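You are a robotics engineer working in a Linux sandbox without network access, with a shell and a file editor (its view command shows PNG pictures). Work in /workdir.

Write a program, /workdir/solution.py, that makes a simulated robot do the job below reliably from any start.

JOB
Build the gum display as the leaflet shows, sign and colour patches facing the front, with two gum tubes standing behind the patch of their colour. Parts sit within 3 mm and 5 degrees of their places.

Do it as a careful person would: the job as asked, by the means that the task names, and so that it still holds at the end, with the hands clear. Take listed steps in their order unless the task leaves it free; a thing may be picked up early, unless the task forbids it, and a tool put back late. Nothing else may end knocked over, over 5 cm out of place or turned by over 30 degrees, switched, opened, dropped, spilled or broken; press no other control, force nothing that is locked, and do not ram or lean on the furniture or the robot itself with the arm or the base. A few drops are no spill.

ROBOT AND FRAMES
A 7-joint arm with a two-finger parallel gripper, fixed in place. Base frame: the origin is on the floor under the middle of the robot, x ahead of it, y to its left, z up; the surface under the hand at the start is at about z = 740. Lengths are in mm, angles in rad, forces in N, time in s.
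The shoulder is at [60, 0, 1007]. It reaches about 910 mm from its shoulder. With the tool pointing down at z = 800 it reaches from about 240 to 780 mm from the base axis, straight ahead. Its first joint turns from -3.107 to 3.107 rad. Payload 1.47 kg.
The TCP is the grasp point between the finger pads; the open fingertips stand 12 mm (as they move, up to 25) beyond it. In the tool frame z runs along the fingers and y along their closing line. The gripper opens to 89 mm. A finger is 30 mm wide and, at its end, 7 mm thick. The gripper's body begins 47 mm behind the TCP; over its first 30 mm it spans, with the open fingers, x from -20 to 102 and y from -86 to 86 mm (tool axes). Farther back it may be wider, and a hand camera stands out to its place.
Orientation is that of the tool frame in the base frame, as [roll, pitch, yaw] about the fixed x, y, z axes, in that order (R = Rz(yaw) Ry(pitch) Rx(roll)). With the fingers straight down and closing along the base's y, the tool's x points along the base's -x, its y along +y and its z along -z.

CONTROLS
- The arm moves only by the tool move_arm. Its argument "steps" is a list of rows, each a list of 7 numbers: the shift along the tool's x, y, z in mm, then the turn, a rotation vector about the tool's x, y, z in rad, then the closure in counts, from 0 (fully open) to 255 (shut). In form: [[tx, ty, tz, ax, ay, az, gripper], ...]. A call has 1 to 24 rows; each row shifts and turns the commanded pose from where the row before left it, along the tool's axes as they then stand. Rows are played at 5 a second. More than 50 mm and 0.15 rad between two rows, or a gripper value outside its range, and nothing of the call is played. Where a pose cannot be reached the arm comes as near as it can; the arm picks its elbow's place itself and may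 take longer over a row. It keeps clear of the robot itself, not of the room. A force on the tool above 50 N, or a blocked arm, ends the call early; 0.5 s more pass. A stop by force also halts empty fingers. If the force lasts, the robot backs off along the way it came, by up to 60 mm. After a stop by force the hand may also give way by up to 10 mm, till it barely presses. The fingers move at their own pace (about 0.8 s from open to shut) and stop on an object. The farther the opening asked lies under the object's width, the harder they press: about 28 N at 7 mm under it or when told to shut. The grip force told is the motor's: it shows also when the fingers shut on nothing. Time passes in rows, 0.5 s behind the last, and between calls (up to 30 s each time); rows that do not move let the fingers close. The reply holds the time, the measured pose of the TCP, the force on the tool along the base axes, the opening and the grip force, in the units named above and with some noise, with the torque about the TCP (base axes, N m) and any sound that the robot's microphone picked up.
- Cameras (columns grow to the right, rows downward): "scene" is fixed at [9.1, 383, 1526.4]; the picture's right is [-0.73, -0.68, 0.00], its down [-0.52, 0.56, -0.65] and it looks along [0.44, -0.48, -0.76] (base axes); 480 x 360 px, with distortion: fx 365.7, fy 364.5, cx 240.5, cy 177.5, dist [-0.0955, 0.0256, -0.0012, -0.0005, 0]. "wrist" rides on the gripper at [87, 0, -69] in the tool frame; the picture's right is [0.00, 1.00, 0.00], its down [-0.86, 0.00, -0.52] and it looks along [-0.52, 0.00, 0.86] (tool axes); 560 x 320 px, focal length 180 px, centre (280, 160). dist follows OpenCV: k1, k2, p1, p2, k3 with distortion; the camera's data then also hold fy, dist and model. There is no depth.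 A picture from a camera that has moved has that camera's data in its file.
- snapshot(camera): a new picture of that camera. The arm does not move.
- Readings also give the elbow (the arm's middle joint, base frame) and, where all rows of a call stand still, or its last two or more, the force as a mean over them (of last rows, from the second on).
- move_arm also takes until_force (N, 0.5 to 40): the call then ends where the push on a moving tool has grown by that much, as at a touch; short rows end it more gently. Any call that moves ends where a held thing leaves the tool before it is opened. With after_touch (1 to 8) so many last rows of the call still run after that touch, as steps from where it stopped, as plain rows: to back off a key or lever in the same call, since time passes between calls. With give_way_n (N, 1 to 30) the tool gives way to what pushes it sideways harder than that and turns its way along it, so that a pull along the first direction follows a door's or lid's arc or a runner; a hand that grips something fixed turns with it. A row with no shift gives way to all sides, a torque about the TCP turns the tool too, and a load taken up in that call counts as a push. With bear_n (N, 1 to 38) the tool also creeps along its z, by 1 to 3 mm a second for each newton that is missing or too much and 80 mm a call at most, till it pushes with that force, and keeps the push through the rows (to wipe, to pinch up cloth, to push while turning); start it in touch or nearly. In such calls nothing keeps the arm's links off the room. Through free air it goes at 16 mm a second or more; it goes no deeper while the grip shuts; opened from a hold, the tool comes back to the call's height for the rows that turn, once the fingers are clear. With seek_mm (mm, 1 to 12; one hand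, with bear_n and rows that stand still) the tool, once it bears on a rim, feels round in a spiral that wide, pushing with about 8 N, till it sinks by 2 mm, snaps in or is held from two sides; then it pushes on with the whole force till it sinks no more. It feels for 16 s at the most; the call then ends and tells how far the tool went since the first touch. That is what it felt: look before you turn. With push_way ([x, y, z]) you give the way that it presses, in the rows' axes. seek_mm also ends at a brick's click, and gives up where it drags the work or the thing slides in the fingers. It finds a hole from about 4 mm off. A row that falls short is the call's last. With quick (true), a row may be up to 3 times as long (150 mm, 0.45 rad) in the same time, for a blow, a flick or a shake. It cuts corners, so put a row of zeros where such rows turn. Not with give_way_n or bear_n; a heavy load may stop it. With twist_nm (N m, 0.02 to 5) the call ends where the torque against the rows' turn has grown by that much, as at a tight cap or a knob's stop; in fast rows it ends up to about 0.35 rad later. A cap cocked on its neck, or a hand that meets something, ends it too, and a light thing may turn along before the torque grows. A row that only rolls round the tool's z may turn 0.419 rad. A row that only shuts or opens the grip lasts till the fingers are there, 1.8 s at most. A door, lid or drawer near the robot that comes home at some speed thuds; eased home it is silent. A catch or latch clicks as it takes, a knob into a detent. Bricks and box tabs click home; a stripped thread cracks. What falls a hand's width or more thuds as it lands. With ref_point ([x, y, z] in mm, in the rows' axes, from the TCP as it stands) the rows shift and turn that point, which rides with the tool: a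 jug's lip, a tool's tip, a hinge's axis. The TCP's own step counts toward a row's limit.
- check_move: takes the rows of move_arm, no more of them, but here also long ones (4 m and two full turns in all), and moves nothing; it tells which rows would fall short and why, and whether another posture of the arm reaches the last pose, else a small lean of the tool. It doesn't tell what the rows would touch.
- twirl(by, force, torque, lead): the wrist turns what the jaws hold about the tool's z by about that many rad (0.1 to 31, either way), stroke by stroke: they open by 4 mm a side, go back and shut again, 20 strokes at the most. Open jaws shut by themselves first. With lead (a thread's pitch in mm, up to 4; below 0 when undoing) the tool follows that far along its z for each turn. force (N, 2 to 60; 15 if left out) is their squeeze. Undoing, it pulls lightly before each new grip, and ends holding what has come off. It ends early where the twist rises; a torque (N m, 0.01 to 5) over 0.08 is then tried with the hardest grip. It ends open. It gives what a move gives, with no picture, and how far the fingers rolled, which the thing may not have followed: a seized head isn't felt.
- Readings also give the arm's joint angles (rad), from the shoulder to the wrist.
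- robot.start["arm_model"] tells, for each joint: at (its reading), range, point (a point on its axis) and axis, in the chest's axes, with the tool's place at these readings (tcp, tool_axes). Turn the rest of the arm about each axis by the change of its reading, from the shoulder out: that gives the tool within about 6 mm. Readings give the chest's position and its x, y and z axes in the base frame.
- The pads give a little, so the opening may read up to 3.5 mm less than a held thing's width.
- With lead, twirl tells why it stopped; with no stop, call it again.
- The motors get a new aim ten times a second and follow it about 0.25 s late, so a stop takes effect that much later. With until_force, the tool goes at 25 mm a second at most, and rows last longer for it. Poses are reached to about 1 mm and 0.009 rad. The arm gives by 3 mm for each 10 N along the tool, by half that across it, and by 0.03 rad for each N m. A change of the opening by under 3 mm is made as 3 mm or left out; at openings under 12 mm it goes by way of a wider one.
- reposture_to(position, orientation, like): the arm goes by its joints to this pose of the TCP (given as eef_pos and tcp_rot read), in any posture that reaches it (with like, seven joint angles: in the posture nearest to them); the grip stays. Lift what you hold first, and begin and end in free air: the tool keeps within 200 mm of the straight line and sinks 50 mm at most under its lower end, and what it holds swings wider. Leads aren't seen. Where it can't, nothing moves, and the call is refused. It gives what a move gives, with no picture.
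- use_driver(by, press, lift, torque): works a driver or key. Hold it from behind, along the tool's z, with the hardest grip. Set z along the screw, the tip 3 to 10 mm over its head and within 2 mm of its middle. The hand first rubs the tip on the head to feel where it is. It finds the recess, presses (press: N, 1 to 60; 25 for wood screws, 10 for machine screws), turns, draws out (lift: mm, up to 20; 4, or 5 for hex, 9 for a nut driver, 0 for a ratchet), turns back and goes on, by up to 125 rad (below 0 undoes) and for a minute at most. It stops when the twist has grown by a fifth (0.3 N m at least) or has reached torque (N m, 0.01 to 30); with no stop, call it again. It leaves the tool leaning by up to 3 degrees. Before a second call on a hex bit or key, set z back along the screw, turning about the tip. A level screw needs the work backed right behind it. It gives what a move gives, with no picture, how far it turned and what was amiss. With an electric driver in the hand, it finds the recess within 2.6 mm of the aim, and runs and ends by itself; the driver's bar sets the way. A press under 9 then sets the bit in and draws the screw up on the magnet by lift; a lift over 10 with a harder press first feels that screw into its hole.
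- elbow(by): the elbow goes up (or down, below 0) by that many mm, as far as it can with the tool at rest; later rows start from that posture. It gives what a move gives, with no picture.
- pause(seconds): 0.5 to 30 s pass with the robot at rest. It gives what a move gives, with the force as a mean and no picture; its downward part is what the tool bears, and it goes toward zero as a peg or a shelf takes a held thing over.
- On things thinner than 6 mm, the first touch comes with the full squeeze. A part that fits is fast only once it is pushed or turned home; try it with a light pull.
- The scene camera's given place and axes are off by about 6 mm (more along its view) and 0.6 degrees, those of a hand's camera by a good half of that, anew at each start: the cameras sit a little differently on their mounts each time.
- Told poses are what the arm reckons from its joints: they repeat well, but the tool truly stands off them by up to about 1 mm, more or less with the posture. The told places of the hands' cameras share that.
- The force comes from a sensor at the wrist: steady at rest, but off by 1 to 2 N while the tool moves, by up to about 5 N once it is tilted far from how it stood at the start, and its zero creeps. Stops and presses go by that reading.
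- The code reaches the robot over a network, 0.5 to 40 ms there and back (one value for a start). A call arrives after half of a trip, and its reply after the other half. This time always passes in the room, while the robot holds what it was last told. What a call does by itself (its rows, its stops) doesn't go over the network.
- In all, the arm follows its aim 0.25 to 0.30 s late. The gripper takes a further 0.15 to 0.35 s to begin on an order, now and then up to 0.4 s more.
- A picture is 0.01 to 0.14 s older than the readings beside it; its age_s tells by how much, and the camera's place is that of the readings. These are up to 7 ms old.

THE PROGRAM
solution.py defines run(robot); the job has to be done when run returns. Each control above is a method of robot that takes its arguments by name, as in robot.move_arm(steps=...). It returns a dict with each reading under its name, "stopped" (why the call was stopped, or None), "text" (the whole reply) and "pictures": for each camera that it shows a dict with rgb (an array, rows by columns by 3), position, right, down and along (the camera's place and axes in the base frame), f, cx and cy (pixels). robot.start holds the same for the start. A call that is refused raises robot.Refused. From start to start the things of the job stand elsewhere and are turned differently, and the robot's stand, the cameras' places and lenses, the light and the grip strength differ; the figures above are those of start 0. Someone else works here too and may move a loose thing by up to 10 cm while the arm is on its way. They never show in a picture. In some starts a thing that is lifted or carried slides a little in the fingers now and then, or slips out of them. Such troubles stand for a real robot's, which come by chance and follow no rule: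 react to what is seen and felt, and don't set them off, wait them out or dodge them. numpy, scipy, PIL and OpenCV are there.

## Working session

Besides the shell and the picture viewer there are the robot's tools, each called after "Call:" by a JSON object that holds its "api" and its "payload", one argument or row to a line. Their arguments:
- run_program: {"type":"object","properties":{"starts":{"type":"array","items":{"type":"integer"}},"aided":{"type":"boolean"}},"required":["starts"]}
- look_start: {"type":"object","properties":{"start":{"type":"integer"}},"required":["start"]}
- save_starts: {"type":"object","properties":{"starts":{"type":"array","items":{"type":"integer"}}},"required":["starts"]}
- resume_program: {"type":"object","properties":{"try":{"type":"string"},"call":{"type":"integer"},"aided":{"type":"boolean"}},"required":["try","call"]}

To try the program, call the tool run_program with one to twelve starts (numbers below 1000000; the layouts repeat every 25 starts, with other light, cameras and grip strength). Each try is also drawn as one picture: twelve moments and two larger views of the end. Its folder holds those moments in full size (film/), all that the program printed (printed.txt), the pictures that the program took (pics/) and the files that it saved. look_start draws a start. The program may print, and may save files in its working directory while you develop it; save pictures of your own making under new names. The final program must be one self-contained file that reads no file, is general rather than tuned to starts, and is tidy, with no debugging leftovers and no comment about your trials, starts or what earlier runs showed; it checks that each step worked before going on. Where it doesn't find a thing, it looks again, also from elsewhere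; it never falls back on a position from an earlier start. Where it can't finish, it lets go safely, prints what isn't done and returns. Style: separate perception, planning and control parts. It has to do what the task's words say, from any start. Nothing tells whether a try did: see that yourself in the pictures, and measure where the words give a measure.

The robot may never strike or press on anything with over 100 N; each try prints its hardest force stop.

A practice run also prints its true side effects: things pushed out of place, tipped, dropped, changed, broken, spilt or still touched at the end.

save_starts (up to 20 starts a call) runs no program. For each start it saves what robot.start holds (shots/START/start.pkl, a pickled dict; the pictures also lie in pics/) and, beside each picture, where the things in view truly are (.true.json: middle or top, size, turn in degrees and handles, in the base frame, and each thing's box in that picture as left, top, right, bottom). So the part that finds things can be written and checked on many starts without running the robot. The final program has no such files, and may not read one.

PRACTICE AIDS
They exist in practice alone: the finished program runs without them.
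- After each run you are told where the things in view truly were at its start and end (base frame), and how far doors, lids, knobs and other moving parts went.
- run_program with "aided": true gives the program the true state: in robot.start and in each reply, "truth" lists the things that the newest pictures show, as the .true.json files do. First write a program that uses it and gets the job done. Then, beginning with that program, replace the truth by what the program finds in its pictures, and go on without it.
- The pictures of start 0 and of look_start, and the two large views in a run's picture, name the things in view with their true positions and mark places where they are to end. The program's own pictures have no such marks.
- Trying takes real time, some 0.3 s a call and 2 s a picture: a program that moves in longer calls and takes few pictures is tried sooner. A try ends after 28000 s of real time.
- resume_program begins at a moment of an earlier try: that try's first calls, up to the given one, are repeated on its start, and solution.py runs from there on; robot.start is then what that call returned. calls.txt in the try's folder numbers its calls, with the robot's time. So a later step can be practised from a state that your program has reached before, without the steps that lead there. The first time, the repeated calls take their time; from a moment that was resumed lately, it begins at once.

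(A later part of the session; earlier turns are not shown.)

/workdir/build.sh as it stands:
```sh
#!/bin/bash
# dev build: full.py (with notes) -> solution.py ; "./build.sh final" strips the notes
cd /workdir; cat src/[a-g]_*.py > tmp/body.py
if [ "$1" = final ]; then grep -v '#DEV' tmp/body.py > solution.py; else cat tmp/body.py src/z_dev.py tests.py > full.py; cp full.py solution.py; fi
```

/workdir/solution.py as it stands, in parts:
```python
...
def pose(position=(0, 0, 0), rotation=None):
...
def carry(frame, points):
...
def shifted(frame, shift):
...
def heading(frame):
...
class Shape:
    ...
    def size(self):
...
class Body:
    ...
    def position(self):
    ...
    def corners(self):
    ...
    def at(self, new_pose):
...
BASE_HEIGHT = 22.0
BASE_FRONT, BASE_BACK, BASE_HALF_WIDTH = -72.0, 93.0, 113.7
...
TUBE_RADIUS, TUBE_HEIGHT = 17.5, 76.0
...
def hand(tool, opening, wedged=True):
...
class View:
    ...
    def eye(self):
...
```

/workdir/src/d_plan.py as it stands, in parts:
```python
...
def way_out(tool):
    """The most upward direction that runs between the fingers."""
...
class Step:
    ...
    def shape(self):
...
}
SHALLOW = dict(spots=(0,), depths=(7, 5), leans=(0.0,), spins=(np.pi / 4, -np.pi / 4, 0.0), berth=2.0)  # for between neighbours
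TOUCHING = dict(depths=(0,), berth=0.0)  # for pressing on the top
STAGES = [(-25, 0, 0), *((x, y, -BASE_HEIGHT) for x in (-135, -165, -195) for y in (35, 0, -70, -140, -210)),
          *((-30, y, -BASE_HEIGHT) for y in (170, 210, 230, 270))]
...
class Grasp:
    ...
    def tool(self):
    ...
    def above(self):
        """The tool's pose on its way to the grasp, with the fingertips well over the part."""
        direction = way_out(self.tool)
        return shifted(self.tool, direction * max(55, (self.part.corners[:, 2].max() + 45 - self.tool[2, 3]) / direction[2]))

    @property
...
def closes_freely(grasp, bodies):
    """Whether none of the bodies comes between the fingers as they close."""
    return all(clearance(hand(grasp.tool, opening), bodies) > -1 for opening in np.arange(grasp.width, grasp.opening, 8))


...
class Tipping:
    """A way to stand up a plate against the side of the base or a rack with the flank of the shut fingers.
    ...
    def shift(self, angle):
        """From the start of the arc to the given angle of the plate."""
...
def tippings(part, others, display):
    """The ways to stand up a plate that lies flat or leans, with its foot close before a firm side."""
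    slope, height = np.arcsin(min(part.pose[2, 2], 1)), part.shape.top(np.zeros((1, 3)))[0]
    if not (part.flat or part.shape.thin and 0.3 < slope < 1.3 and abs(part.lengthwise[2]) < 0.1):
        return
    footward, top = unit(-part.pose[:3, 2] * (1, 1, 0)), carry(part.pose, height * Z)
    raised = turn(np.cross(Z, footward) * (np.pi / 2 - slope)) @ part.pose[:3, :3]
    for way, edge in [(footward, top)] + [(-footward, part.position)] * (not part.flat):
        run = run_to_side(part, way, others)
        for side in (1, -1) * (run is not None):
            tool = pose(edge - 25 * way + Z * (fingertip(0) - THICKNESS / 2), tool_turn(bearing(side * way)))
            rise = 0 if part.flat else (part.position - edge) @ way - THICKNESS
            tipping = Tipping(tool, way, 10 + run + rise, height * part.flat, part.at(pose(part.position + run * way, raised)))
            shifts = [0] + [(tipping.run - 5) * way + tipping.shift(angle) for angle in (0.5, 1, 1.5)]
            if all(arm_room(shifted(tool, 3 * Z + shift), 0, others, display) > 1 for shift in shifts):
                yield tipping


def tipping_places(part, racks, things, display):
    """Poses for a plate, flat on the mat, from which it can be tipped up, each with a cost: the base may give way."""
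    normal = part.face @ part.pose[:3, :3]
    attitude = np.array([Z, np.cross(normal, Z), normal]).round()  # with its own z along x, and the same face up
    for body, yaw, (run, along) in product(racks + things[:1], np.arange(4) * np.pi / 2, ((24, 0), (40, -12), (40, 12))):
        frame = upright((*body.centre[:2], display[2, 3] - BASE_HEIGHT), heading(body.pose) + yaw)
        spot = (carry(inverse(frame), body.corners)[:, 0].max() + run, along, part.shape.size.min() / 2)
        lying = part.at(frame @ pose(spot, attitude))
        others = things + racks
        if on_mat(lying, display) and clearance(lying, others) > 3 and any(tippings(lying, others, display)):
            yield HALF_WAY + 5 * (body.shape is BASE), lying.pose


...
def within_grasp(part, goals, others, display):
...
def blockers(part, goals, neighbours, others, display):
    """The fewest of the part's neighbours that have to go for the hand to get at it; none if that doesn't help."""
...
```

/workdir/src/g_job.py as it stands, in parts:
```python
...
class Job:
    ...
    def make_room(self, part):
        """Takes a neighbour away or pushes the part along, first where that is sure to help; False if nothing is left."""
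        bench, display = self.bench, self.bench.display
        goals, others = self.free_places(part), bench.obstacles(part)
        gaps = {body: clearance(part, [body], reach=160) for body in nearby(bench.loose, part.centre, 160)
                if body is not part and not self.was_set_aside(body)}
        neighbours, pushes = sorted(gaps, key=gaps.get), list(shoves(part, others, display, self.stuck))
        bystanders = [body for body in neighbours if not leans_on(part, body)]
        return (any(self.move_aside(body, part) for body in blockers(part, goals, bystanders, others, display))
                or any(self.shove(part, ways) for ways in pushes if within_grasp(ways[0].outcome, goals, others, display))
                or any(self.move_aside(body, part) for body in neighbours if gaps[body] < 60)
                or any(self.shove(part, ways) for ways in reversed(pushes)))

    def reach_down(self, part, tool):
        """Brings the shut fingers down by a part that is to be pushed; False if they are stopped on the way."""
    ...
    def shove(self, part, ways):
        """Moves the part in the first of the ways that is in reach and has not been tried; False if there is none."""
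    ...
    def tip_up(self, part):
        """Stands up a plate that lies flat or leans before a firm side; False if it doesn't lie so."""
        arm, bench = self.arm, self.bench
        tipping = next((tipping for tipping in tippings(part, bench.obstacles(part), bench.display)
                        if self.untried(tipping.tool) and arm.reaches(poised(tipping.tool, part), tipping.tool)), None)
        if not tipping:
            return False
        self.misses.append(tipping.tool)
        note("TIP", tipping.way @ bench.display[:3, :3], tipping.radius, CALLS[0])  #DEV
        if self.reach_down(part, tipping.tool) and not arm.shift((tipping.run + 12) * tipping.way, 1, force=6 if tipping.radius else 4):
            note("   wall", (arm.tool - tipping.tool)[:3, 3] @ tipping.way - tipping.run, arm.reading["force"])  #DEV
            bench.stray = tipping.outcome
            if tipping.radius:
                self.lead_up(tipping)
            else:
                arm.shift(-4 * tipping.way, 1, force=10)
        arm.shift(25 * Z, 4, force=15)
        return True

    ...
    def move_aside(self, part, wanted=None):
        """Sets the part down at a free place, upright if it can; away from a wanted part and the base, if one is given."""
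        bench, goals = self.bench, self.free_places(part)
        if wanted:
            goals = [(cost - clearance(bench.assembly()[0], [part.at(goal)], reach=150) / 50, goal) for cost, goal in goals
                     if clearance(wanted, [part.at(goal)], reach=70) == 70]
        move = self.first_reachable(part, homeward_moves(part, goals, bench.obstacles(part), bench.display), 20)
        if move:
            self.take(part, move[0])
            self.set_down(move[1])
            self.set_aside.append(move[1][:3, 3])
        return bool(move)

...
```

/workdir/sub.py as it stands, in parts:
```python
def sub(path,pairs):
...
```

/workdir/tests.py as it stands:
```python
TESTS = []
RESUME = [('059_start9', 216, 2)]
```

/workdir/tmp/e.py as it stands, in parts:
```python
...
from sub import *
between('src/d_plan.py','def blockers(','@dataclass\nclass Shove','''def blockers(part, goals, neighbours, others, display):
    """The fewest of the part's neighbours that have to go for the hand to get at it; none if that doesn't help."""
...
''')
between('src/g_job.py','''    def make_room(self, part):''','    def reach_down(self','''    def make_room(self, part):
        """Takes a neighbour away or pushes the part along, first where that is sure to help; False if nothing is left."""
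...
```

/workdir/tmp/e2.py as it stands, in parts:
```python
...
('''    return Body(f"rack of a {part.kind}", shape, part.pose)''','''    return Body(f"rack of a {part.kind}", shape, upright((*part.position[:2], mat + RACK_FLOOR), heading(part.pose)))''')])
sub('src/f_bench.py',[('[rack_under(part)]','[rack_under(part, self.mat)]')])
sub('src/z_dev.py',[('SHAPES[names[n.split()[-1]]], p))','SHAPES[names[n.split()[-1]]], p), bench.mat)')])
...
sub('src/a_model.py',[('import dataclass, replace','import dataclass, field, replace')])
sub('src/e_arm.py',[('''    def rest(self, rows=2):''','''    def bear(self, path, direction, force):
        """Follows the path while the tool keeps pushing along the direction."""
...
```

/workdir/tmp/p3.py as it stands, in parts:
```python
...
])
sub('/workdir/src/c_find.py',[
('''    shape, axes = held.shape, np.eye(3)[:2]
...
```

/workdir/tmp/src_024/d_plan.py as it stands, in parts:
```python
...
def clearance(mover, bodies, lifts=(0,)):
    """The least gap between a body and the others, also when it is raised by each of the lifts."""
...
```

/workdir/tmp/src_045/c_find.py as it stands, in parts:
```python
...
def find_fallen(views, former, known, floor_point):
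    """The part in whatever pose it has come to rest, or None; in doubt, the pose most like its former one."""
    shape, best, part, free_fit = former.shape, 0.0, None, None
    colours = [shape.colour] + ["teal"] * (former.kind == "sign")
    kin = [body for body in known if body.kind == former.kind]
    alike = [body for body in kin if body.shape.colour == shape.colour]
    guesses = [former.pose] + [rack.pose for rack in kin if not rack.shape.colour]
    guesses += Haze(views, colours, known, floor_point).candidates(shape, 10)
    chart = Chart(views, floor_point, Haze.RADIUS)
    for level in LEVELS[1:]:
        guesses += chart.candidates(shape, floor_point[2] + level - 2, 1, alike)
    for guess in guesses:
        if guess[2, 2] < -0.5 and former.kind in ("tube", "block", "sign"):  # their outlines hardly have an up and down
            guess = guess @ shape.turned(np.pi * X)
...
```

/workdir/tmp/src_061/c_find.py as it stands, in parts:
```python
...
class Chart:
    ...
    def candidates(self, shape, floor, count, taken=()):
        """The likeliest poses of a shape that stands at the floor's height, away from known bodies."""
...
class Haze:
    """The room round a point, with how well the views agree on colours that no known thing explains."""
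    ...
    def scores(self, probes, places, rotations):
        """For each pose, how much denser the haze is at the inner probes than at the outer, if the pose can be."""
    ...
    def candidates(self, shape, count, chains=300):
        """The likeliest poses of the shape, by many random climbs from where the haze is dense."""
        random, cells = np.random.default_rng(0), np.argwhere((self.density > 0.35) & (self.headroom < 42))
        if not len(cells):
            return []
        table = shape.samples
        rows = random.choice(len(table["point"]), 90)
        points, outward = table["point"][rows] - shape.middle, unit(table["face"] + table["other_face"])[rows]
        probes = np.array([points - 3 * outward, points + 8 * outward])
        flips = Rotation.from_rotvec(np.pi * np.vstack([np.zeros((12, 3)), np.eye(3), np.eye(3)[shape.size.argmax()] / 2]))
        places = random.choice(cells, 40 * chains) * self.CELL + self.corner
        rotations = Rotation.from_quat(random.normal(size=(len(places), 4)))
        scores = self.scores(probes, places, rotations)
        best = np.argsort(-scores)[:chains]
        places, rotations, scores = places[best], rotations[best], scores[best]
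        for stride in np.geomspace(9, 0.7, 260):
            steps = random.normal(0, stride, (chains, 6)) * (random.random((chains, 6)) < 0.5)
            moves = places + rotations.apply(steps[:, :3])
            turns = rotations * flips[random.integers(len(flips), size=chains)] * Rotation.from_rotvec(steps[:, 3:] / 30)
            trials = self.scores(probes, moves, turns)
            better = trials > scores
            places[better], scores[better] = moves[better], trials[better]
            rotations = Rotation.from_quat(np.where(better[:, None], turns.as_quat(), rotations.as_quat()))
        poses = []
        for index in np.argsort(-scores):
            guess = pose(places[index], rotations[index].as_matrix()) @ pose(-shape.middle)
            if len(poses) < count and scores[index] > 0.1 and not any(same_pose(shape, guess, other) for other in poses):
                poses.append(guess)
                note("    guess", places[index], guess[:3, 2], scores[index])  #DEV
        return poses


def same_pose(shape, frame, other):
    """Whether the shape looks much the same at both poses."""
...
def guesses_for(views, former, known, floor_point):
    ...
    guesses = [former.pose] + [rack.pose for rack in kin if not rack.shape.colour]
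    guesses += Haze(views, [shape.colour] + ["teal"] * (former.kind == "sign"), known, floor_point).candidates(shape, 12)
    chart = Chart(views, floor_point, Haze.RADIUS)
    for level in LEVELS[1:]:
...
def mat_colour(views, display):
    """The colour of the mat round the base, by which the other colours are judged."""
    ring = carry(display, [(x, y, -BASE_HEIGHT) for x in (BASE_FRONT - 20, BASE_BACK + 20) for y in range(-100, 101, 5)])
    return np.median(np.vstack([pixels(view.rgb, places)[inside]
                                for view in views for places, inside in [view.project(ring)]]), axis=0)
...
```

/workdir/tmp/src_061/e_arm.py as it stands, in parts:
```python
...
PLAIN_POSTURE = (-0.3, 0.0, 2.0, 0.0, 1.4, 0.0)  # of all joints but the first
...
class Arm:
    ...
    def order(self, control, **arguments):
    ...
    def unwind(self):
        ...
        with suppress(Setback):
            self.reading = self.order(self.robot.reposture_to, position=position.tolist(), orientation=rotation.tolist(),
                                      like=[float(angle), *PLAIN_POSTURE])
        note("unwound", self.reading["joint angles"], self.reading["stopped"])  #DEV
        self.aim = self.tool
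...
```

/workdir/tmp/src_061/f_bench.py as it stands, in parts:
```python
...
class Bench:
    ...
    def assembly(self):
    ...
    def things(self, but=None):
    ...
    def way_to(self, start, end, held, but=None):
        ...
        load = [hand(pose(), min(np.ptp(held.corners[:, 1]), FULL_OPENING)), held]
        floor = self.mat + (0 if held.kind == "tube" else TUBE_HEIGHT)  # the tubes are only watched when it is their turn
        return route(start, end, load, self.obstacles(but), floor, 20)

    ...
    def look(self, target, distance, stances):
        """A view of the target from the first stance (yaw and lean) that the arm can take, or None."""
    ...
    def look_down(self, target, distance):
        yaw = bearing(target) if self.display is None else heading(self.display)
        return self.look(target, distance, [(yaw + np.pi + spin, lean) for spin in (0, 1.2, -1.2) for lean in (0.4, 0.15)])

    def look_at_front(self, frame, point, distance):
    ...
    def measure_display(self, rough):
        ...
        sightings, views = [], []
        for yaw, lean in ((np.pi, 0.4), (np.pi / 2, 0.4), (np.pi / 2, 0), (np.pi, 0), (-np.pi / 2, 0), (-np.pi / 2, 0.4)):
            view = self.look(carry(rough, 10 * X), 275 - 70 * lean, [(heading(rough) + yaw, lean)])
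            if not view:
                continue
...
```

```bash
cd /workdir && python3 - <<'E'
from sub import *
sub('src/c_find.py',[
('''        flips = Rotation.from_rotvec(np.pi * np.vstack([np.zeros((12, 3)), np.eye(3), np.eye(3)[shape.size.argmax()] / 2]))
''','''        flip_axes = np.vstack([np.zeros((12, 3)), np.eye(3), np.eye(3)[shape.size.argmax()] / 2])
        flips = Rotation.from_rotvec(np.pi * flip_axes)
'''),
('''            turns = rotations * flips[random.integers(len(flips), size=chains)] * Rotation.from_rotvec(steps[:, 3:] / 30)
''','''            flipped = rotations * flips[random.integers(len(flips), size=chains)]
            turns = flipped * Rotation.from_rotvec(steps[:, 3:] / 30)
'''),
('''        for index in np.argsort(-scores):
''','''        for index in np.argsort(-scores)[:(scores > 0.1).sum()]:
'''),
('''            if len(poses) < count and scores[index] > 0.1 and not any(same_pose(shape, guess, other) for other in poses):
''','''            if len(poses) < count and not any(same_pose(shape, guess, other) for other in poses):
'''),
('''    guesses += Haze(views, [shape.colour] + ["teal"] * (former.kind == "sign"), known, floor_point).candidates(shape, 12)
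''','''    colours = [shape.colour] + ["teal"] * (former.kind == "sign")
    guesses += Haze(views, colours, known, floor_point).candidates(shape, 12)
'''),
('''    ring = carry(display, [(x, y, -BASE_HEIGHT) for x in (BASE_FRONT - 20, BASE_BACK + 20) for y in range(-100, 101, 5)])
''','''    ring = carry(display, list(product((BASE_FRONT - 20, BASE_BACK + 20), range(-100, 101, 5), [-BASE_HEIGHT])))
'''),
])
sub('src/d_plan.py',[
('''SHALLOW = dict(spots=(0,), depths=(7, 5), leans=(0.0,), spins=(np.pi / 4, -np.pi / 4, 0.0), berth=2.0)  # for between neighbours
TOUCHING = dict(depths=(0,), berth=0.0)  # for pressing on the top
''','''# Changes to a grip: for taking a part between close neighbours, and for pressing on its top
SHALLOW = dict(spots=(0,), depths=(7, 5), leans=(0.0,), spins=(np.pi / 4, -np.pi / 4, 0.0), berth=2.0)
TOUCHING = dict(depths=(0,), berth=0.0)
# Places in the display's frame where a part may be put down for a while
'''),
('''        direction = way_out(self.tool)
        return shifted(self.tool, direction * max(55, (self.part.corners[:, 2].max() + 45 - self.tool[2, 3]) / direction[2]))
''','''        direction, rise = way_out(self.tool), self.part.corners[:, 2].max() + 45 - self.tool[2, 3]
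        return shifted(self.tool, direction * max(55, rise / direction[2]))
'''),
('''    return all(clearance(hand(grasp.tool, opening), bodies) > -1 for opening in np.arange(grasp.width, grasp.opening, 8))
''','''    openings = np.arange(grasp.width, grasp.opening, 8)
    return all(clearance(hand(grasp.tool, opening), bodies) > -1 for opening in openings)
'''),
('''            tipping = Tipping(tool, way, 10 + run + rise, height * part.flat, part.at(pose(part.position + run * way, raised)))
''','''            outcome = part.at(pose(part.position + run * way, raised))
            tipping = Tipping(tool, way, 10 + run + rise, height * part.flat, outcome)
'''),
('''    for body, yaw, (run, along) in product(racks + things[:1], np.arange(4) * np.pi / 2, ((24, 0), (40, -12), (40, 12))):
''','''    offsets = (24, 0), (40, -12), (40, 12)  # from the side, and along it
    for body, yaw, (run, along) in product(racks + things[:1], np.arange(4) * np.pi / 2, offsets):
'''),
])
sub('src/e_arm.py',[
('''            self.reading = self.order(self.robot.reposture_to, position=position.tolist(), orientation=rotation.tolist(),
                                      like=[float(angle), *PLAIN_POSTURE])
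''','''            self.reading = self.order(self.robot.reposture_to, position=position.tolist(),
                                      orientation=rotation.tolist(), like=[float(angle), *PLAIN_POSTURE])
'''),
])
sub('src/f_bench.py',[
('''        floor = self.mat + (0 if held.kind == "tube" else TUBE_HEIGHT)  # the tubes are only watched when it is their turn
''','''        floor = self.mat + (0 if held.kind == "tube" else TUBE_HEIGHT)  # tubes are only watched in their own turn
'''),
('''        return self.look(target, distance, [(yaw + np.pi + spin, lean) for spin in (0, 1.2, -1.2) for lean in (0.4, 0.15)])
''','''        stances = [(yaw + np.pi + spin, lean) for spin in (0, 1.2, -1.2) for lean in (0.4, 0.15)]
        return self.look(target, distance, stances)
'''),
('''        for yaw, lean in ((np.pi, 0.4), (np.pi / 2, 0.4), (np.pi / 2, 0), (np.pi, 0), (-np.pi / 2, 0), (-np.pi / 2, 0.4)):
            view = self.look(carry(rough, 10 * X), 275 - 70 * lean, [(heading(rough) + yaw, lean)])
''','''        for quarters, lean in ((2, 0.4), (1, 0.4), (1, 0), (2, 0), (-1, 0), (-1, 0.4)):
            view = self.look(carry(rough, 10 * X), 275 - 70 * lean, [(heading(rough) + quarters * np.pi / 2, lean)])
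'''),
])
sub('src/g_job.py',[
('''first where that is sure to help; False if nothing is left."""''','''what is sure to help first; False if nothing is left."""'''),
('''        return (any(self.move_aside(body, part) for body in blockers(part, goals, bystanders, others, display))
                or any(self.shove(part, ways) for ways in pushes if within_grasp(ways[0].outcome, goals, others, display))
''','''        freeing = (ways for ways in pushes if within_grasp(ways[0].outcome, goals, others, display))
        return (any(self.move_aside(body, part) for body in blockers(part, goals, bystanders, others, display))
                or any(self.shove(part, ways) for ways in freeing)
'''),
('''        if self.reach_down(part, tipping.tool) and not arm.shift((tipping.run + 12) * tipping.way, 1, force=6 if tipping.radius else 4):
''','''        push, force = (tipping.run + 12) * tipping.way, 6 if tipping.radius else 4
        if self.reach_down(part, tipping.tool) and not arm.shift(push, 1, force):
'''),
('''"""Sets the part down at a free place, upright if it can; away from a wanted part and the base, if one is given."""''',
 '''"""Sets the part down at a free place, upright if it can; for a wanted part's sake, far from it and the base."""'''),
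('''            goals = [(cost - clearance(bench.assembly()[0], [part.at(goal)], reach=150) / 50, goal) for cost, goal in goals
''','''            base = bench.assembly()[0]
            goals = [(cost - clearance(base, [part.at(goal)], reach=150) / 50, goal) for cost, goal in goals
'''),
])
E
./build.sh final; for f in src/[a-g]_*.py; do grep -v '#DEV' $f | awk -v f=$f 'length>120{print f": "length": "$0}'; done
cat > t_unused.py <<'E'
import ast,re,collections
src=open('solution.py').read(); tree=ast.parse(src)
words=collections.Counter(re.findall(r'[A-Za-z_]\w*',src))
names=set()
for n in ast.walk(tree):
    if isinstance(n,(ast.FunctionDef,ast.ClassDef)): names.add(n.name)
    if isinstance(n,(ast.Import,ast.ImportFrom)): names|={a.asname or a.name for a in n.names}
    if isinstance(n,ast.Name) and isinstance(n.ctx,ast.Store): names.add(n.id)
    if isinstance(n,ast.Attribute) and isinstance(n.ctx,ast.Store): names.add(n.attr)
print('once:',sorted(n for n in names if words[n]==1))
for f in ast.walk(tree):
    if isinstance(f,ast.FunctionDef):
        loads={n.id for n in ast.walk(f) if isinstance(n,ast.Name) and isinstance(n.ctx,ast.Load)}
        st={n.id for n in ast.walk(f) if isinstance(n,ast.Name) and isinstance(n.ctx,ast.Store)}|{a.arg for a in f.args.args}
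        u=st-loads-{'_','self'}
        if u: print(f.name,u)
import builtins,symtable
top=symtable.symtable(src,'s','exec'); G={s.get_name() for s in top.get_symbols() if s.is_assigned() or s.is_imported() or s.is_namespace()}
def walk(t):
    for s in t.get_symbols():
        if s.is_global() and s.is_referenced() and s.get_name() not in G and not hasattr(builtins,s.get_name()): print('UNDEFINED',t.get_name(),s.get_name())
    for c in t.get_children(): walk(c)
walk(top)
E
python3 t_unused.py; wc solution.py; grep -n "note(\|DEV\|open(" solution.py
```

```text
once: ['__len__']
UNDEFINED top self
UNDEFINED top points
UNDEFINED top up
UNDEFINED top normals
UNDEFINED top levels
  2674  15977 131465 solution.py
```

```bash
cd /workdir && echo "TESTS = []" > tests.py; ./build.sh; python3 -c "import ast;ast.parse(open('solution.py').read())"; cp -r src tmp/src_063
```

```text
(no output)
```

Call:
{"api": "run_program", "payload": {
  "starts": [1000,1001,1002,1003,1004,1005,1006,1007,1008,1009,1010,1011],
  "aided": false
}}

```text
start 1000: the program ran to its end; ended at 996 s after 632 calls; force stops 0; side effects: none; picture: runs/063_start1000/film.png
truly, at the start (base frame, mm): side panel middle [482.0, -235.0, 802.0], turned -90.0 degrees; side panel middle [482.0, -349.0, 802.0], turned -90.0 degrees; step block middle [462.0, 184.0, 763.0], turned -90.0 degrees; low wall middle [280.0, 157.0, 776.0], turned -90.0 degrees; medium wall middle [356.0, 157.0, 785.0], turned -90.0 degrees; tall wall middle [318.0, 157.0, 790.0], turned -90.0 degrees; lane divider middle [482.0, -197.0, 777.0], turned -90.0 degrees; lane divider middle [482.0, -273.0, 777.0], turned -90.0 degrees; lane divider middle [482.0, -311.0, 777.0], turned -90.0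 degrees; sign post middle [540.0, 225.0, 820.0], turned -90.0 degrees; sign post middle [540.0, 145.0, 820.0], turned -90.0 degrees; header sign middle [394.0, 157.0, 789.0], turned -90.0 degrees; teal gum tube middle [358.0, -198.0, 787.0], turned -55.0 degrees; teal gum tube middle [290.0, -266.0, 787.0], turned -106.0 degrees; orange gum tube middle [358.0, -334.0, 787.0], turned -21.0 degrees; orange gum tube middle [298.0, -112.0, 787.0], turned -33.0 degrees
truly, at the end (base frame, mm): side panel middle [495.0, -141.0, 806.0], turned -90.0 degrees; side panel middle [494.0, 49.0, 806.0], turned -90.0 degrees; step block middle [519.0, -45.0, 785.0], turned -90.0 degrees; low wall middle [447.0, -46.0, 794.0], turned -90.0 degrees; medium wall middle [495.0, -46.0, 803.0], turned -90.0 degrees; tall wall middle [543.0, -46.0, 808.0], turned -90.0 degrees; lane divider middle [495.0, 2.0, 825.0], turned -90.0 degrees; lane divider middle [495.0, -46.0, 825.0], turned -90.0 degrees; lane divider middle [495.0, -93.0, 825.0], turned -90.0 degrees; sign post middle [571.0, 30.0, 824.0], turned -91.0 degrees; sign post middle [571.0, -120.0, 824.0], turned -90.0 degrees; header sign middle [571.0, -46.0, 898.0], turned -90.0 degrees; teal gum tube middle [519.0, 25.0, 837.0], turned 48.0 degrees; teal gum tube middle [471.0, 26.0, 809.0], turned -64.0 degrees; orange gum tube middle [471.0, -23.0, 809.0], turned 57.0 degrees; orange gum tube middle [518.0, -22.0, 837.0], turned 31.0 degrees
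The display is built and stocked.

start 1001: the program ran to its end; ended at 983 s after 621 calls; force stops 0; side effects: none; picture: runs/063_start1001/film.png
truly, at the start (base frame, mm): side panel middle [578.0, 245.0, 802.0], turned -45.0 degrees; side panel middle [658.0, 165.0, 802.0], turned -45.0 degrees; step block middle [267.0, 528.0, 763.0], turned -45.0 degrees; low wall middle [158.0, 380.0, 776.0], turned -45.0 degrees; medium wall middle [211.0, 433.0, 785.0], turned -45.0 degrees; tall wall middle [185.0, 407.0, 790.0], turned -45.0 degrees; lane divider middle [551.0, 272.0, 777.0], turned -45.0 degrees; lane divider middle [605.0, 218.0, 777.0], turned -45.0 degrees; lane divider middle [631.0, 192.0, 777.0], turned -45.0 degrees; sign post middle [293.0, 612.0, 820.0], turned -45.0 degrees; sign post middle [350.0, 555.0, 820.0], turned -45.0 degrees; header sign middle [238.0, 460.0, 789.0], turned -45.0 degrees; teal gum tube middle [464.0, 184.0, 787.0], turned -10.0 degrees; teal gum tube middle [464.0, 88.0, 787.0], turned -61.0 degrees; orange gum tube middle [560.0, 88.0, 787.0], turned 24.0 degrees; orange gum tube middle [368.0, 184.0, 787.0], turned -95.0 degrees
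truly, at the end (base frame, mm): side panel middle [519.0, 321.0, 806.0], turned -45.0 degrees; side panel middle [385.0, 456.0, 806.0], turned -45.0 degrees; step block middle [469.0, 406.0, 785.0], turned -45.0 degrees; low wall middle [418.0, 354.0, 794.0], turned -45.0 degrees; medium wall middle [452.0, 388.0, 803.0], turned -45.0 degrees; tall wall middle [486.0, 422.0, 808.0], turned -45.0 degrees; lane divider middle [419.0, 422.0, 825.0], turned -45.0 degrees; lane divider middle [452.0, 388.0, 825.0], turned -45.0 degrees; lane divider middle [486.0, 354.0, 825.0], turned -45.0 degrees; sign post middle [453.0, 495.0, 824.0], turned -45.0 degrees; sign post middle [559.0, 389.0, 824.0], turned -45.0 degrees; header sign middle [506.0, 442.0, 898.0], turned -45.0 degrees; teal gum tube middle [419.0, 456.0, 837.0], turned 61.0 degrees; teal gum tube middle [384.0, 421.0, 809.0], turned -27.0 degrees; orange gum tube middle [418.0, 387.0, 809.0], turned 94.0 degrees; orange gum tube middle [452.0, 422.0, 837.0], turned -34.0 degrees
The display is built and stocked.

start 1002: the program ran to its end; ended at 947 s after 604 calls; force stops 0; side effects: none; picture: runs/063_start1002/film.png
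truly, at the start (base frame, mm): side panel middle [648.0, 245.0, 802.0], turned -45.0 degrees; side panel middle [729.0, 165.0, 802.0], turned -45.0 degrees; step block middle [338.0, 528.0, 763.0], turned -45.0 degrees; low wall middle [228.0, 380.0, 776.0], turned -45.0 degrees; medium wall middle [282.0, 434.0, 785.0], turned -45.0 degrees; tall wall middle [255.0, 407.0, 790.0], turned -45.0 degrees; lane divider middle [621.0, 272.0, 777.0], turned -45.0 degrees; lane divider middle [675.0, 219.0, 777.0], turned -45.0 degrees; lane divider middle [702.0, 192.0, 777.0], turned -45.0 degrees; sign post middle [364.0, 612.0, 820.0], turned -45.0 degrees; sign post middle [421.0, 555.0, 820.0], turned -45.0 degrees; header sign middle [309.0, 460.0, 789.0], turned -45.0 degrees; teal gum tube middle [528.0, 197.0, 787.0], turned -129.0 degrees; teal gum tube middle [535.0, 88.0, 787.0], turned -61.0 degrees; orange gum tube middle [616.0, 86.0, 787.0], turned -138.0 degrees; orange gum tube middle [438.0, 184.0, 787.0], turned -95.0 degrees
truly, at the end (base frame, mm): side panel middle [590.0, 322.0, 806.0], turned -45.0 degrees; side panel middle [456.0, 456.0, 806.0], turned -45.0 degrees; step block middle [540.0, 406.0, 785.0], turned -45.0 degrees; low wall middle [489.0, 355.0, 794.0], turned -45.0 degrees; medium wall middle [523.0, 389.0, 803.0], turned -45.0 degrees; tall wall middle [557.0, 423.0, 808.0], turned -45.0 degrees; lane divider middle [489.0, 423.0, 825.0], turned -45.0 degrees; lane divider middle [523.0, 389.0, 825.0], turned -45.0 degrees; lane divider middle [556.0, 356.0, 825.0], turned -45.0 degrees; sign post middle [524.0, 496.0, 824.0], turned -46.0 degrees; sign post middle [630.0, 390.0, 824.0], turned -44.0 degrees; header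 sign middle [577.0, 443.0, 898.0], turned -45.0 degrees; teal gum tube middle [489.0, 456.0, 837.0], turned -4.0 degrees; teal gum tube middle [455.0, 422.0, 809.0], turned -25.0 degrees; orange gum tube middle [490.0, 388.0, 809.0], turned -96.0 degrees; orange gum tube middle [523.0, 423.0, 837.0], turned -30.0 degrees
The display is built and stocked.

start 1003: the program ran to its end; ended at 1055 s after 663 calls; force stops 0; side effects: none; picture: runs/063_start1003/film.png
truly, at the start (base frame, mm): side panel middle [482.0, -285.0, 802.0], turned -90.0 degrees; side panel middle [482.0, -399.0, 802.0], turned -90.0 degrees; step block middle [462.0, 134.0, 763.0], turned -90.0 degrees; low wall middle [280.0, 107.0, 776.0], turned -90.0 degrees; medium wall middle [356.0, 107.0, 785.0], turned -90.0 degrees; tall wall middle [318.0, 107.0, 790.0], turned -90.0 degrees; lane divider middle [482.0, -247.0, 777.0], turned -90.0 degrees; lane divider middle [482.0, -323.0, 777.0], turned -90.0 degrees; lane divider middle [482.0, -361.0, 777.0], turned -90.0 degrees; sign post middle [540.0, 175.0, 820.0], turned -90.0 degrees; sign post middle [540.0, 95.0, 820.0], turned -90.0 degrees; header sign middle [394.0, 107.0, 789.0], turned -90.0 degrees; teal gum tube middle [377.0, -246.0, 787.0], turned -55.0 degrees; teal gum tube middle [290.0, -316.0, 787.0], turned -106.0 degrees; orange gum tube middle [358.0, -384.0, 787.0], turned -21.0 degrees; orange gum tube middle [290.0, -180.0, 787.0], turned -140.0 degrees
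truly, at the end (base frame, mm): side panel middle [495.0, -190.0, 806.0], turned -90.0 degrees; side panel middle [495.0, 0.0, 806.0], turned -90.0 degrees; step block middle [518.0, -95.0, 785.0], turned -90.0 degrees; low wall middle [447.0, -96.0, 794.0], turned -90.0 degrees; medium wall middle [494.0, -96.0, 803.0], turned -90.0 degrees; tall wall middle [542.0, -96.0, 808.0], turned -90.0 degrees; lane divider middle [495.0, -48.0, 825.0], turned -90.0 degrees; lane divider middle [495.0, -96.0, 825.0], turned -90.0 degrees; lane divider middle [495.0, -143.0, 825.0], turned -90.0 degrees; sign post middle [571.0, -20.0, 824.0], turned -90.0 degrees; sign post middle [571.0, -170.0, 824.0], turned -90.0 degrees; header sign middle [571.0, -95.0, 898.0], turned -90.0 degrees; teal gum tube middle [518.0, -25.0, 837.0], turned 21.0 degrees; teal gum tube middle [469.0, -25.0, 809.0], turned -59.0 degrees; orange gum tube middle [469.0, -72.0, 809.0], turned 61.0 degrees; orange gum tube middle [519.0, -72.0, 837.0], turned -66.0 degrees
The display is built and stocked.

start 1004: the program ran to its end; ended at 1048 s after 671 calls; force stops 0; side effects: none; picture: runs/063_start1004/film.png
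truly, at the start (base frame, mm): side panel middle [613.0, 210.0, 802.0], turned -45.0 degrees; side panel middle [694.0, 130.0, 802.0], turned -45.0 degrees; step block middle [303.0, 472.0, 763.0], turned 132.0 degrees; low wall middle [193.0, 344.0, 776.0], turned -45.0 degrees; medium wall middle [247.0, 398.0, 785.0], turned -45.0 degrees; tall wall middle [220.0, 371.0, 790.0], turned -45.0 degrees; lane divider middle [586.0, 237.0, 777.0], turned -45.0 degrees; lane divider middle [640.0, 183.0, 777.0], turned -45.0 degrees; lane divider middle [667.0, 156.0, 777.0], turned -45.0 degrees; sign post middle [329.0, 576.0, 820.0], turned -45.0 degrees; sign post middle [385.0, 520.0, 820.0], turned -45.0 degrees; header sign middle [274.0, 425.0, 789.0], turned -45.0 degrees; teal gum tube middle [499.0, 149.0, 787.0], turned -10.0 degrees; teal gum tube middle [499.0, 52.0, 787.0], turned -61.0 degrees; orange gum tube middle [595.0, 52.0, 787.0], turned 24.0 degrees; orange gum tube middle [403.0, 149.0, 787.0], turned -95.0 degrees
truly, at the end (base frame, mm): side panel middle [555.0, 286.0, 806.0], turned -45.0 degrees; side panel middle [420.0, 420.0, 806.0], turned -45.0 degrees; step block middle [504.0, 371.0, 785.0], turned 135.0 degrees; low wall middle [453.0, 319.0, 794.0], turned -45.0 degrees; medium wall middle [487.0, 353.0, 803.0], turned -45.0 degrees; tall wall middle [521.0, 387.0, 808.0], turned -45.0 degrees; lane divider middle [453.0, 387.0, 825.0], turned -45.0 degrees; lane divider middle [487.0, 353.0, 825.0], turned -45.0 degrees; lane divider middle [520.0, 320.0, 825.0], turned -45.0 degrees; sign post middle [488.0, 460.0, 824.0], turned -45.0 degrees; sign post middle [594.0, 354.0, 824.0], turned -45.0 degrees; header sign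 middle [541.0, 407.0, 898.0], turned -45.0 degrees; teal gum tube middle [454.0, 421.0, 837.0], turned 33.0 degrees; teal gum tube middle [419.0, 387.0, 809.0], turned -22.0 degrees; orange gum tube middle [453.0, 353.0, 809.0], turned 98.0 degrees; orange gum tube middle [487.0, 387.0, 837.0], turned -27.0 degrees
step block: it had to be moved before it could be taken the right way
The display is built and stocked.

start 1005: the program ran to its end; ended at 997 s after 625 calls; force stops 0; side effects: none; picture: runs/063_start1005/film.png
truly, at the start (base frame, mm): side panel middle [648.0, 175.0, 802.0], turned -45.0 degrees; side panel middle [729.0, 94.0, 802.0], turned -45.0 degrees; step block middle [338.0, 457.0, 763.0], turned -45.0 degrees; low wall middle [228.0, 309.0, 776.0], turned -45.0 degrees; medium wall middle [282.0, 363.0, 785.0], turned -45.0 degrees; tall wall middle [255.0, 336.0, 790.0], turned -45.0 degrees; lane divider middle [622.0, 202.0, 777.0], turned -45.0 degrees; lane divider middle [675.0, 148.0, 777.0], turned -45.0 degrees; lane divider middle [702.0, 121.0, 777.0], turned -45.0 degrees; sign post middle [364.0, 541.0, 820.0], turned -45.0 degrees; sign post middle [421.0, 484.0, 820.0], turned -45.0 degrees; header sign middle [309.0, 390.0, 789.0], turned -45.0 degrees; teal gum tube middle [535.0, 113.0, 787.0], turned -10.0 degrees; teal gum tube middle [535.0, 17.0, 787.0], turned -61.0 degrees; orange gum tube middle [631.0, 17.0, 787.0], turned 24.0 degrees; orange gum tube middle [438.0, 113.0, 787.0], turned -95.0 degrees
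truly, at the end (base frame, mm): side panel middle [590.0, 251.0, 806.0], turned -45.0 degrees; side panel middle [456.0, 385.0, 806.0], turned -45.0 degrees; step block middle [540.0, 335.0, 785.0], turned -45.0 degrees; low wall middle [489.0, 284.0, 794.0], turned -45.0 degrees; medium wall middle [523.0, 318.0, 803.0], turned -45.0 degrees; tall wall middle [557.0, 352.0, 808.0], turned -45.0 degrees; lane divider middle [490.0, 351.0, 825.0], turned -45.0 degrees; lane divider middle [523.0, 318.0, 825.0], turned -45.0 degrees; lane divider middle [557.0, 284.0, 825.0], turned -45.0 degrees; sign post middle [524.0, 425.0, 824.0], turned -45.0 degrees; sign post middle [630.0, 319.0, 824.0], turned -45.0 degrees; header sign middle [577.0, 372.0, 898.0], turned -45.0 degrees; teal gum tube middle [491.0, 386.0, 837.0], turned 66.0 degrees; teal gum tube middle [455.0, 350.0, 809.0], turned -18.0 degrees; orange gum tube middle [488.0, 316.0, 809.0], turned 102.0 degrees; orange gum tube middle [524.0, 351.0, 837.0], turned -22.0 degrees
The display is built and stocked.

start 1006: the program ran to its end; ended at 978 s after 607 calls; force stops 0; side effects: none; picture: runs/063_start1006/film.png
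truly, at the start (base frame, mm): side panel middle [613.0, 210.0, 802.0], turned -45.0 degrees; side panel middle [694.0, 130.0, 802.0], turned -45.0 degrees; step block middle [303.0, 492.0, 763.0], turned -45.0 degrees; low wall middle [193.0, 344.0, 776.0], turned -45.0 degrees; medium wall middle [247.0, 398.0, 785.0], turned -45.0 degrees; tall wall middle [220.0, 371.0, 790.0], turned -45.0 degrees; lane divider middle [586.0, 237.0, 777.0], turned -45.0 degrees; lane divider middle [640.0, 183.0, 777.0], turned -45.0 degrees; lane divider middle [667.0, 156.0, 777.0], turned -45.0 degrees; sign post middle [329.0, 576.0, 820.0], turned -45.0 degrees; sign post middle [385.0, 520.0, 820.0], turned -45.0 degrees; header sign middle [274.0, 425.0, 789.0], turned -45.0 degrees; teal gum tube middle [499.0, 149.0, 787.0], turned -10.0 degrees; teal gum tube middle [499.0, 52.0, 787.0], turned -61.0 degrees; orange gum tube middle [595.0, 52.0, 787.0], turned 24.0 degrees; orange gum tube middle [395.0, 159.0, 787.0], turned -1.0 degrees
truly, at the end (base frame, mm): side panel middle [555.0, 286.0, 806.0], turned -45.0 degrees; side panel middle [420.0, 420.0, 806.0], turned -45.0 degrees; step block middle [504.0, 370.0, 785.0], turned -45.0 degrees; low wall middle [454.0, 319.0, 794.0], turned -45.0 degrees; medium wall middle [488.0, 353.0, 803.0], turned -45.0 degrees; tall wall middle [522.0, 387.0, 808.0], turned -45.0 degrees; lane divider middle [454.0, 387.0, 825.0], turned -45.0 degrees; lane divider middle [488.0, 353.0, 825.0], turned -45.0 degrees; lane divider middle [522.0, 320.0, 825.0], turned -45.0 degrees; sign post middle [488.0, 460.0, 824.0], turned -46.0 degrees; sign post middle [594.0, 354.0, 824.0], turned -45.0 degrees; header sign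 middle [542.0, 407.0, 898.0], turned -45.0 degrees; teal gum tube middle [454.0, 420.0, 837.0], turned 33.0 degrees; teal gum tube middle [420.0, 386.0, 809.0], turned -22.0 degrees; orange gum tube middle [454.0, 353.0, 809.0], turned 98.0 degrees; orange gum tube middle [488.0, 386.0, 837.0], turned 64.0 degrees
The display is built and stocked.

start 1007: the program ran to its end; ended at 990 s after 619 calls; force stops 0; side effects: none; picture: runs/063_start1007/film.png
truly, at the start (base frame, mm): side panel middle [648.0, 175.0, 802.0], turned -45.0 degrees; side panel middle [729.0, 94.0, 802.0], turned -45.0 degrees; step block middle [338.0, 457.0, 763.0], turned -45.0 degrees; low wall middle [228.0, 309.0, 776.0], turned -45.0 degrees; medium wall middle [282.0, 363.0, 785.0], turned -45.0 degrees; tall wall middle [255.0, 336.0, 790.0], turned -45.0 degrees; lane divider middle [622.0, 202.0, 777.0], turned -45.0 degrees; lane divider middle [675.0, 148.0, 777.0], turned -45.0 degrees; lane divider middle [702.0, 121.0, 777.0], turned -45.0 degrees; sign post middle [364.0, 541.0, 820.0], turned -45.0 degrees; sign post middle [421.0, 484.0, 820.0], turned -45.0 degrees; header sign middle [309.0, 390.0, 789.0], turned -45.0 degrees; teal gum tube middle [535.0, 113.0, 787.0], turned -10.0 degrees; teal gum tube middle [535.0, 17.0, 787.0], turned -61.0 degrees; orange gum tube middle [631.0, 17.0, 787.0], turned 24.0 degrees; orange gum tube middle [436.0, 102.0, 787.0], turned -1.0 degrees
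truly, at the end (base frame, mm): side panel middle [590.0, 251.0, 806.0], turned -45.0 degrees; side panel middle [456.0, 385.0, 806.0], turned -45.0 degrees; step block middle [540.0, 335.0, 785.0], turned -45.0 degrees; low wall middle [488.0, 284.0, 794.0], turned -45.0 degrees; medium wall middle [522.0, 318.0, 803.0], turned -45.0 degrees; tall wall middle [557.0, 352.0, 808.0], turned -45.0 degrees; lane divider middle [489.0, 352.0, 825.0], turned -45.0 degrees; lane divider middle [522.0, 318.0, 825.0], turned -45.0 degrees; lane divider middle [556.0, 284.0, 825.0], turned -45.0 degrees; sign post middle [524.0, 425.0, 824.0], turned -45.0 degrees; sign post middle [630.0, 319.0, 824.0], turned -45.0 degrees; header sign middle [577.0, 372.0, 898.0], turned -45.0 degrees; teal gum tube middle [489.0, 385.0, 837.0], turned 66.0 degrees; teal gum tube middle [455.0, 351.0, 809.0], turned -18.0 degrees; orange gum tube middle [489.0, 317.0, 809.0], turned 102.0 degrees; orange gum tube middle [523.0, 352.0, 837.0], turned 73.0 degrees
The display is built and stocked.

start 1008: the program ran to its end; ended at 1022 s after 661 calls; force stops 0; side effects: none; picture: runs/063_start1008/film.png
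truly, at the start (base frame, mm): side panel middle [613.0, 281.0, 802.0], turned -45.0 degrees; side panel middle [694.0, 200.0, 802.0], turned -45.0 degrees; step block middle [303.0, 563.0, 763.0], turned -45.0 degrees; low wall middle [193.0, 415.0, 776.0], turned -45.0 degrees; medium wall middle [247.0, 469.0, 785.0], turned -45.0 degrees; tall wall middle [220.0, 442.0, 790.0], turned -45.0 degrees; lane divider middle [586.0, 308.0, 777.0], turned -45.0 degrees; lane divider middle [640.0, 254.0, 777.0], turned -45.0 degrees; lane divider middle [667.0, 227.0, 777.0], turned -45.0 degrees; sign post middle [329.0, 647.0, 820.0], turned -45.0 degrees; sign post middle [385.0, 591.0, 820.0], turned -45.0 degrees; header sign middle [274.0, 496.0, 789.0], turned -45.0 degrees; teal gum tube middle [499.0, 219.0, 787.0], turned -10.0 degrees; teal gum tube middle [499.0, 123.0, 787.0], turned -61.0 degrees; orange gum tube middle [595.0, 123.0, 787.0], turned 24.0 degrees; orange gum tube middle [385.0, 216.0, 787.0], turned 87.0 degrees
truly, at the end (base frame, mm): side panel middle [555.0, 357.0, 806.0], turned -45.0 degrees; side panel middle [421.0, 492.0, 806.0], turned -45.0 degrees; step block middle [504.0, 441.0, 785.0], turned -45.0 degrees; low wall middle [454.0, 391.0, 794.0], turned -45.0 degrees; medium wall middle [488.0, 424.0, 803.0], turned -45.0 degrees; tall wall middle [521.0, 458.0, 808.0], turned -45.0 degrees; lane divider middle [454.0, 458.0, 825.0], turned -45.0 degrees; lane divider middle [488.0, 425.0, 825.0], turned -45.0 degrees; lane divider middle [521.0, 391.0, 825.0], turned -45.0 degrees; sign post middle [488.0, 531.0, 824.0], turned -44.0 degrees; sign post middle [594.0, 425.0, 824.0], turned -46.0 degrees; header sign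 middle [542.0, 478.0, 898.0], turned -45.0 degrees; teal gum tube middle [454.0, 492.0, 837.0], turned 54.0 degrees; teal gum tube middle [421.0, 458.0, 809.0], turned -30.0 degrees; orange gum tube middle [453.0, 424.0, 809.0], turned 91.0 degrees; orange gum tube middle [488.0, 459.0, 837.0], turned 146.0 degrees
header sign: things have been moved
The display is built and stocked.

start 1009: the program ran to its end; ended at 947 s after 626 calls; force stops 0; side effects: none; picture: runs/063_start1009/film.png
truly, at the start (base frame, mm): side panel middle [719.0, 104.0, 802.0], turned -45.0 degrees; side panel middle [800.0, 23.0, 802.0], turned -45.0 degrees; step block middle [409.0, 386.0, 763.0], turned -45.0 degrees; low wall middle [299.0, 238.0, 776.0], turned -45.0 degrees; medium wall middle [353.0, 292.0, 785.0], turned -45.0 degrees; tall wall middle [326.0, 265.0, 790.0], turned -45.0 degrees; lane divider middle [692.0, 131.0, 777.0], turned -45.0 degrees; lane divider middle [746.0, 77.0, 777.0], turned -45.0 degrees; lane divider middle [773.0, 50.0, 777.0], turned -45.0 degrees; sign post middle [435.0, 470.0, 820.0], turned -45.0 degrees; sign post middle [491.0, 414.0, 820.0], turned -45.0 degrees; header sign middle [380.0, 319.0, 789.0], turned -45.0 degrees; teal gum tube middle [605.0, 43.0, 787.0], turned -10.0 degrees; teal gum tube middle [605.0, -54.0, 787.0], turned -61.0 degrees; orange gum tube middle [701.0, -54.0, 787.0], turned 24.0 degrees; orange gum tube middle [491.0, 50.0, 787.0], turned -37.0 degrees
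truly, at the end (base frame, mm): side panel middle [661.0, 180.0, 806.0], turned -45.0 degrees; side panel middle [527.0, 315.0, 806.0], turned -45.0 degrees; step block middle [611.0, 264.0, 785.0], turned -45.0 degrees; low wall middle [560.0, 214.0, 794.0], turned -45.0 degrees; medium wall middle [595.0, 248.0, 803.0], turned -45.0 degrees; tall wall middle [629.0, 282.0, 808.0], turned -45.0 degrees; lane divider middle [561.0, 281.0, 825.0], turned -45.0 degrees; lane divider middle [595.0, 248.0, 825.0], turned -45.0 degrees; lane divider middle [628.0, 214.0, 825.0], turned -45.0 degrees; sign post middle [595.0, 354.0, 824.0], turned -45.0 degrees; sign post middle [701.0, 248.0, 824.0], turned -45.0 degrees; header sign middle [648.0, 301.0, 898.0], turned -45.0 degrees; teal gum tube middle [561.0, 314.0, 837.0], turned 74.0 degrees; teal gum tube middle [527.0, 280.0, 809.0], turned -10.0 degrees; orange gum tube middle [560.0, 247.0, 809.0], turned 108.0 degrees; orange gum tube middle [594.0, 281.0, 837.0], turned 46.0 degrees
The display is built and stocked.

start 1010: the program ran to its end; ended at 979 s after 637 calls; force stops 0; side effects: none; picture: runs/063_start1010/film.png
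truly, at the start (base frame, mm): side panel middle [684.0, 210.0, 802.0], turned -45.0 degrees; side panel middle [764.0, 130.0, 802.0], turned -45.0 degrees; step block middle [373.0, 492.0, 763.0], turned -45.0 degrees; low wall middle [264.0, 344.0, 776.0], turned -45.0 degrees; medium wall middle [317.0, 398.0, 785.0], turned -45.0 degrees; tall wall middle [291.0, 371.0, 790.0], turned -45.0 degrees; lane divider middle [657.0, 237.0, 777.0], turned -45.0 degrees; lane divider middle [711.0, 183.0, 777.0], turned -45.0 degrees; lane divider middle [737.0, 156.0, 777.0], turned -45.0 degrees; sign post middle [399.0, 576.0, 820.0], turned -45.0 degrees; sign post middle [456.0, 520.0, 820.0], turned -45.0 degrees; header sign middle [344.0, 425.0, 789.0], turned -45.0 degrees; teal gum tube middle [570.0, 149.0, 787.0], turned -10.0 degrees; teal gum tube middle [570.0, 52.0, 787.0], turned -61.0 degrees; orange gum tube middle [666.0, 52.0, 787.0], turned 24.0 degrees; orange gum tube middle [474.0, 149.0, 787.0], turned -95.0 degrees
truly, at the end (base frame, mm): side panel middle [626.0, 287.0, 806.0], turned -45.0 degrees; side panel middle [491.0, 421.0, 806.0], turned -45.0 degrees; step block middle [575.0, 371.0, 785.0], turned -45.0 degrees; low wall middle [524.0, 320.0, 794.0], turned -45.0 degrees; medium wall middle [558.0, 354.0, 803.0], turned -45.0 degrees; tall wall middle [592.0, 388.0, 808.0], turned -45.0 degrees; lane divider middle [525.0, 387.0, 825.0], turned -45.0 degrees; lane divider middle [558.0, 354.0, 825.0], turned -45.0 degrees; lane divider middle [592.0, 320.0, 825.0], turned -45.0 degrees; sign post middle [559.0, 460.0, 824.0], turned -44.0 degrees; sign post middle [665.0, 354.0, 824.0], turned -45.0 degrees; header sign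 middle [612.0, 407.0, 898.0], turned -45.0 degrees; teal gum tube middle [525.0, 421.0, 837.0], turned 35.0 degrees; teal gum tube middle [491.0, 387.0, 809.0], turned -21.0 degrees; orange gum tube middle [525.0, 353.0, 809.0], turned 99.0 degrees; orange gum tube middle [558.0, 387.0, 837.0], turned -24.0 degrees
The display is built and stocked.

start 1011: the program ran to its end; ended at 1081 s after 688 calls; force stops 0; side effects: none; picture: runs/063_start1011/film.png
truly, at the start (base frame, mm): side panel middle [482.0, -285.0, 802.0], turned -90.0 degrees; side panel middle [482.0, -399.0, 802.0], turned -90.0 degrees; step block middle [462.0, 134.0, 763.0], turned -90.0 degrees; low wall middle [280.0, 107.0, 776.0], turned -90.0 degrees; medium wall middle [356.0, 107.0, 785.0], turned -90.0 degrees; tall wall middle [318.0, 107.0, 790.0], turned -90.0 degrees; lane divider middle [482.0, -247.0, 777.0], turned -90.0 degrees; lane divider middle [482.0, -323.0, 777.0], turned -90.0 degrees; lane divider middle [482.0, -361.0, 777.0], turned -90.0 degrees; sign post middle [540.0, 175.0, 820.0], turned -90.0 degrees; sign post middle [540.0, 95.0, 820.0], turned -90.0 degrees; header sign middle [394.0, 107.0, 789.0], turned -90.0 degrees; teal gum tube middle [358.0, -248.0, 787.0], turned -55.0 degrees; teal gum tube middle [290.0, -316.0, 787.0], turned -106.0 degrees; orange gum tube middle [358.0, -384.0, 787.0], turned -21.0 degrees; orange gum tube middle [290.0, -180.0, 787.0], turned -140.0 degrees
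truly, at the end (base frame, mm): side panel middle [494.0, -190.0, 806.0], turned -90.0 degrees; side panel middle [494.0, 0.0, 806.0], turned -90.0 degrees; step block middle [518.0, -95.0, 785.0], turned -90.0 degrees; low wall middle [446.0, -95.0, 794.0], turned -90.0 degrees; medium wall middle [494.0, -95.0, 803.0], turned -90.0 degrees; tall wall middle [542.0, -95.0, 808.0], turned -90.0 degrees; lane divider middle [494.0, -48.0, 825.0], turned -90.0 degrees; lane divider middle [494.0, -95.0, 825.0], turned -90.0 degrees; lane divider middle [494.0, -143.0, 825.0], turned -90.0 degrees; sign post middle [571.0, -20.0, 824.0], turned -90.0 degrees; sign post middle [571.0, -170.0, 824.0], turned -90.0 degrees; header sign middle [571.0, -95.0, 898.0], turned -90.0 degrees; teal gum tube middle [517.0, -24.0, 837.0], turned -6.0 degrees; teal gum tube middle [471.0, -25.0, 809.0], turned -59.0 degrees; orange gum tube middle [470.0, -72.0, 809.0], turned 61.0 degrees; orange gum tube middle [518.0, -72.0, 837.0], turned -66.0 degrees
The display is built and stocked.
```

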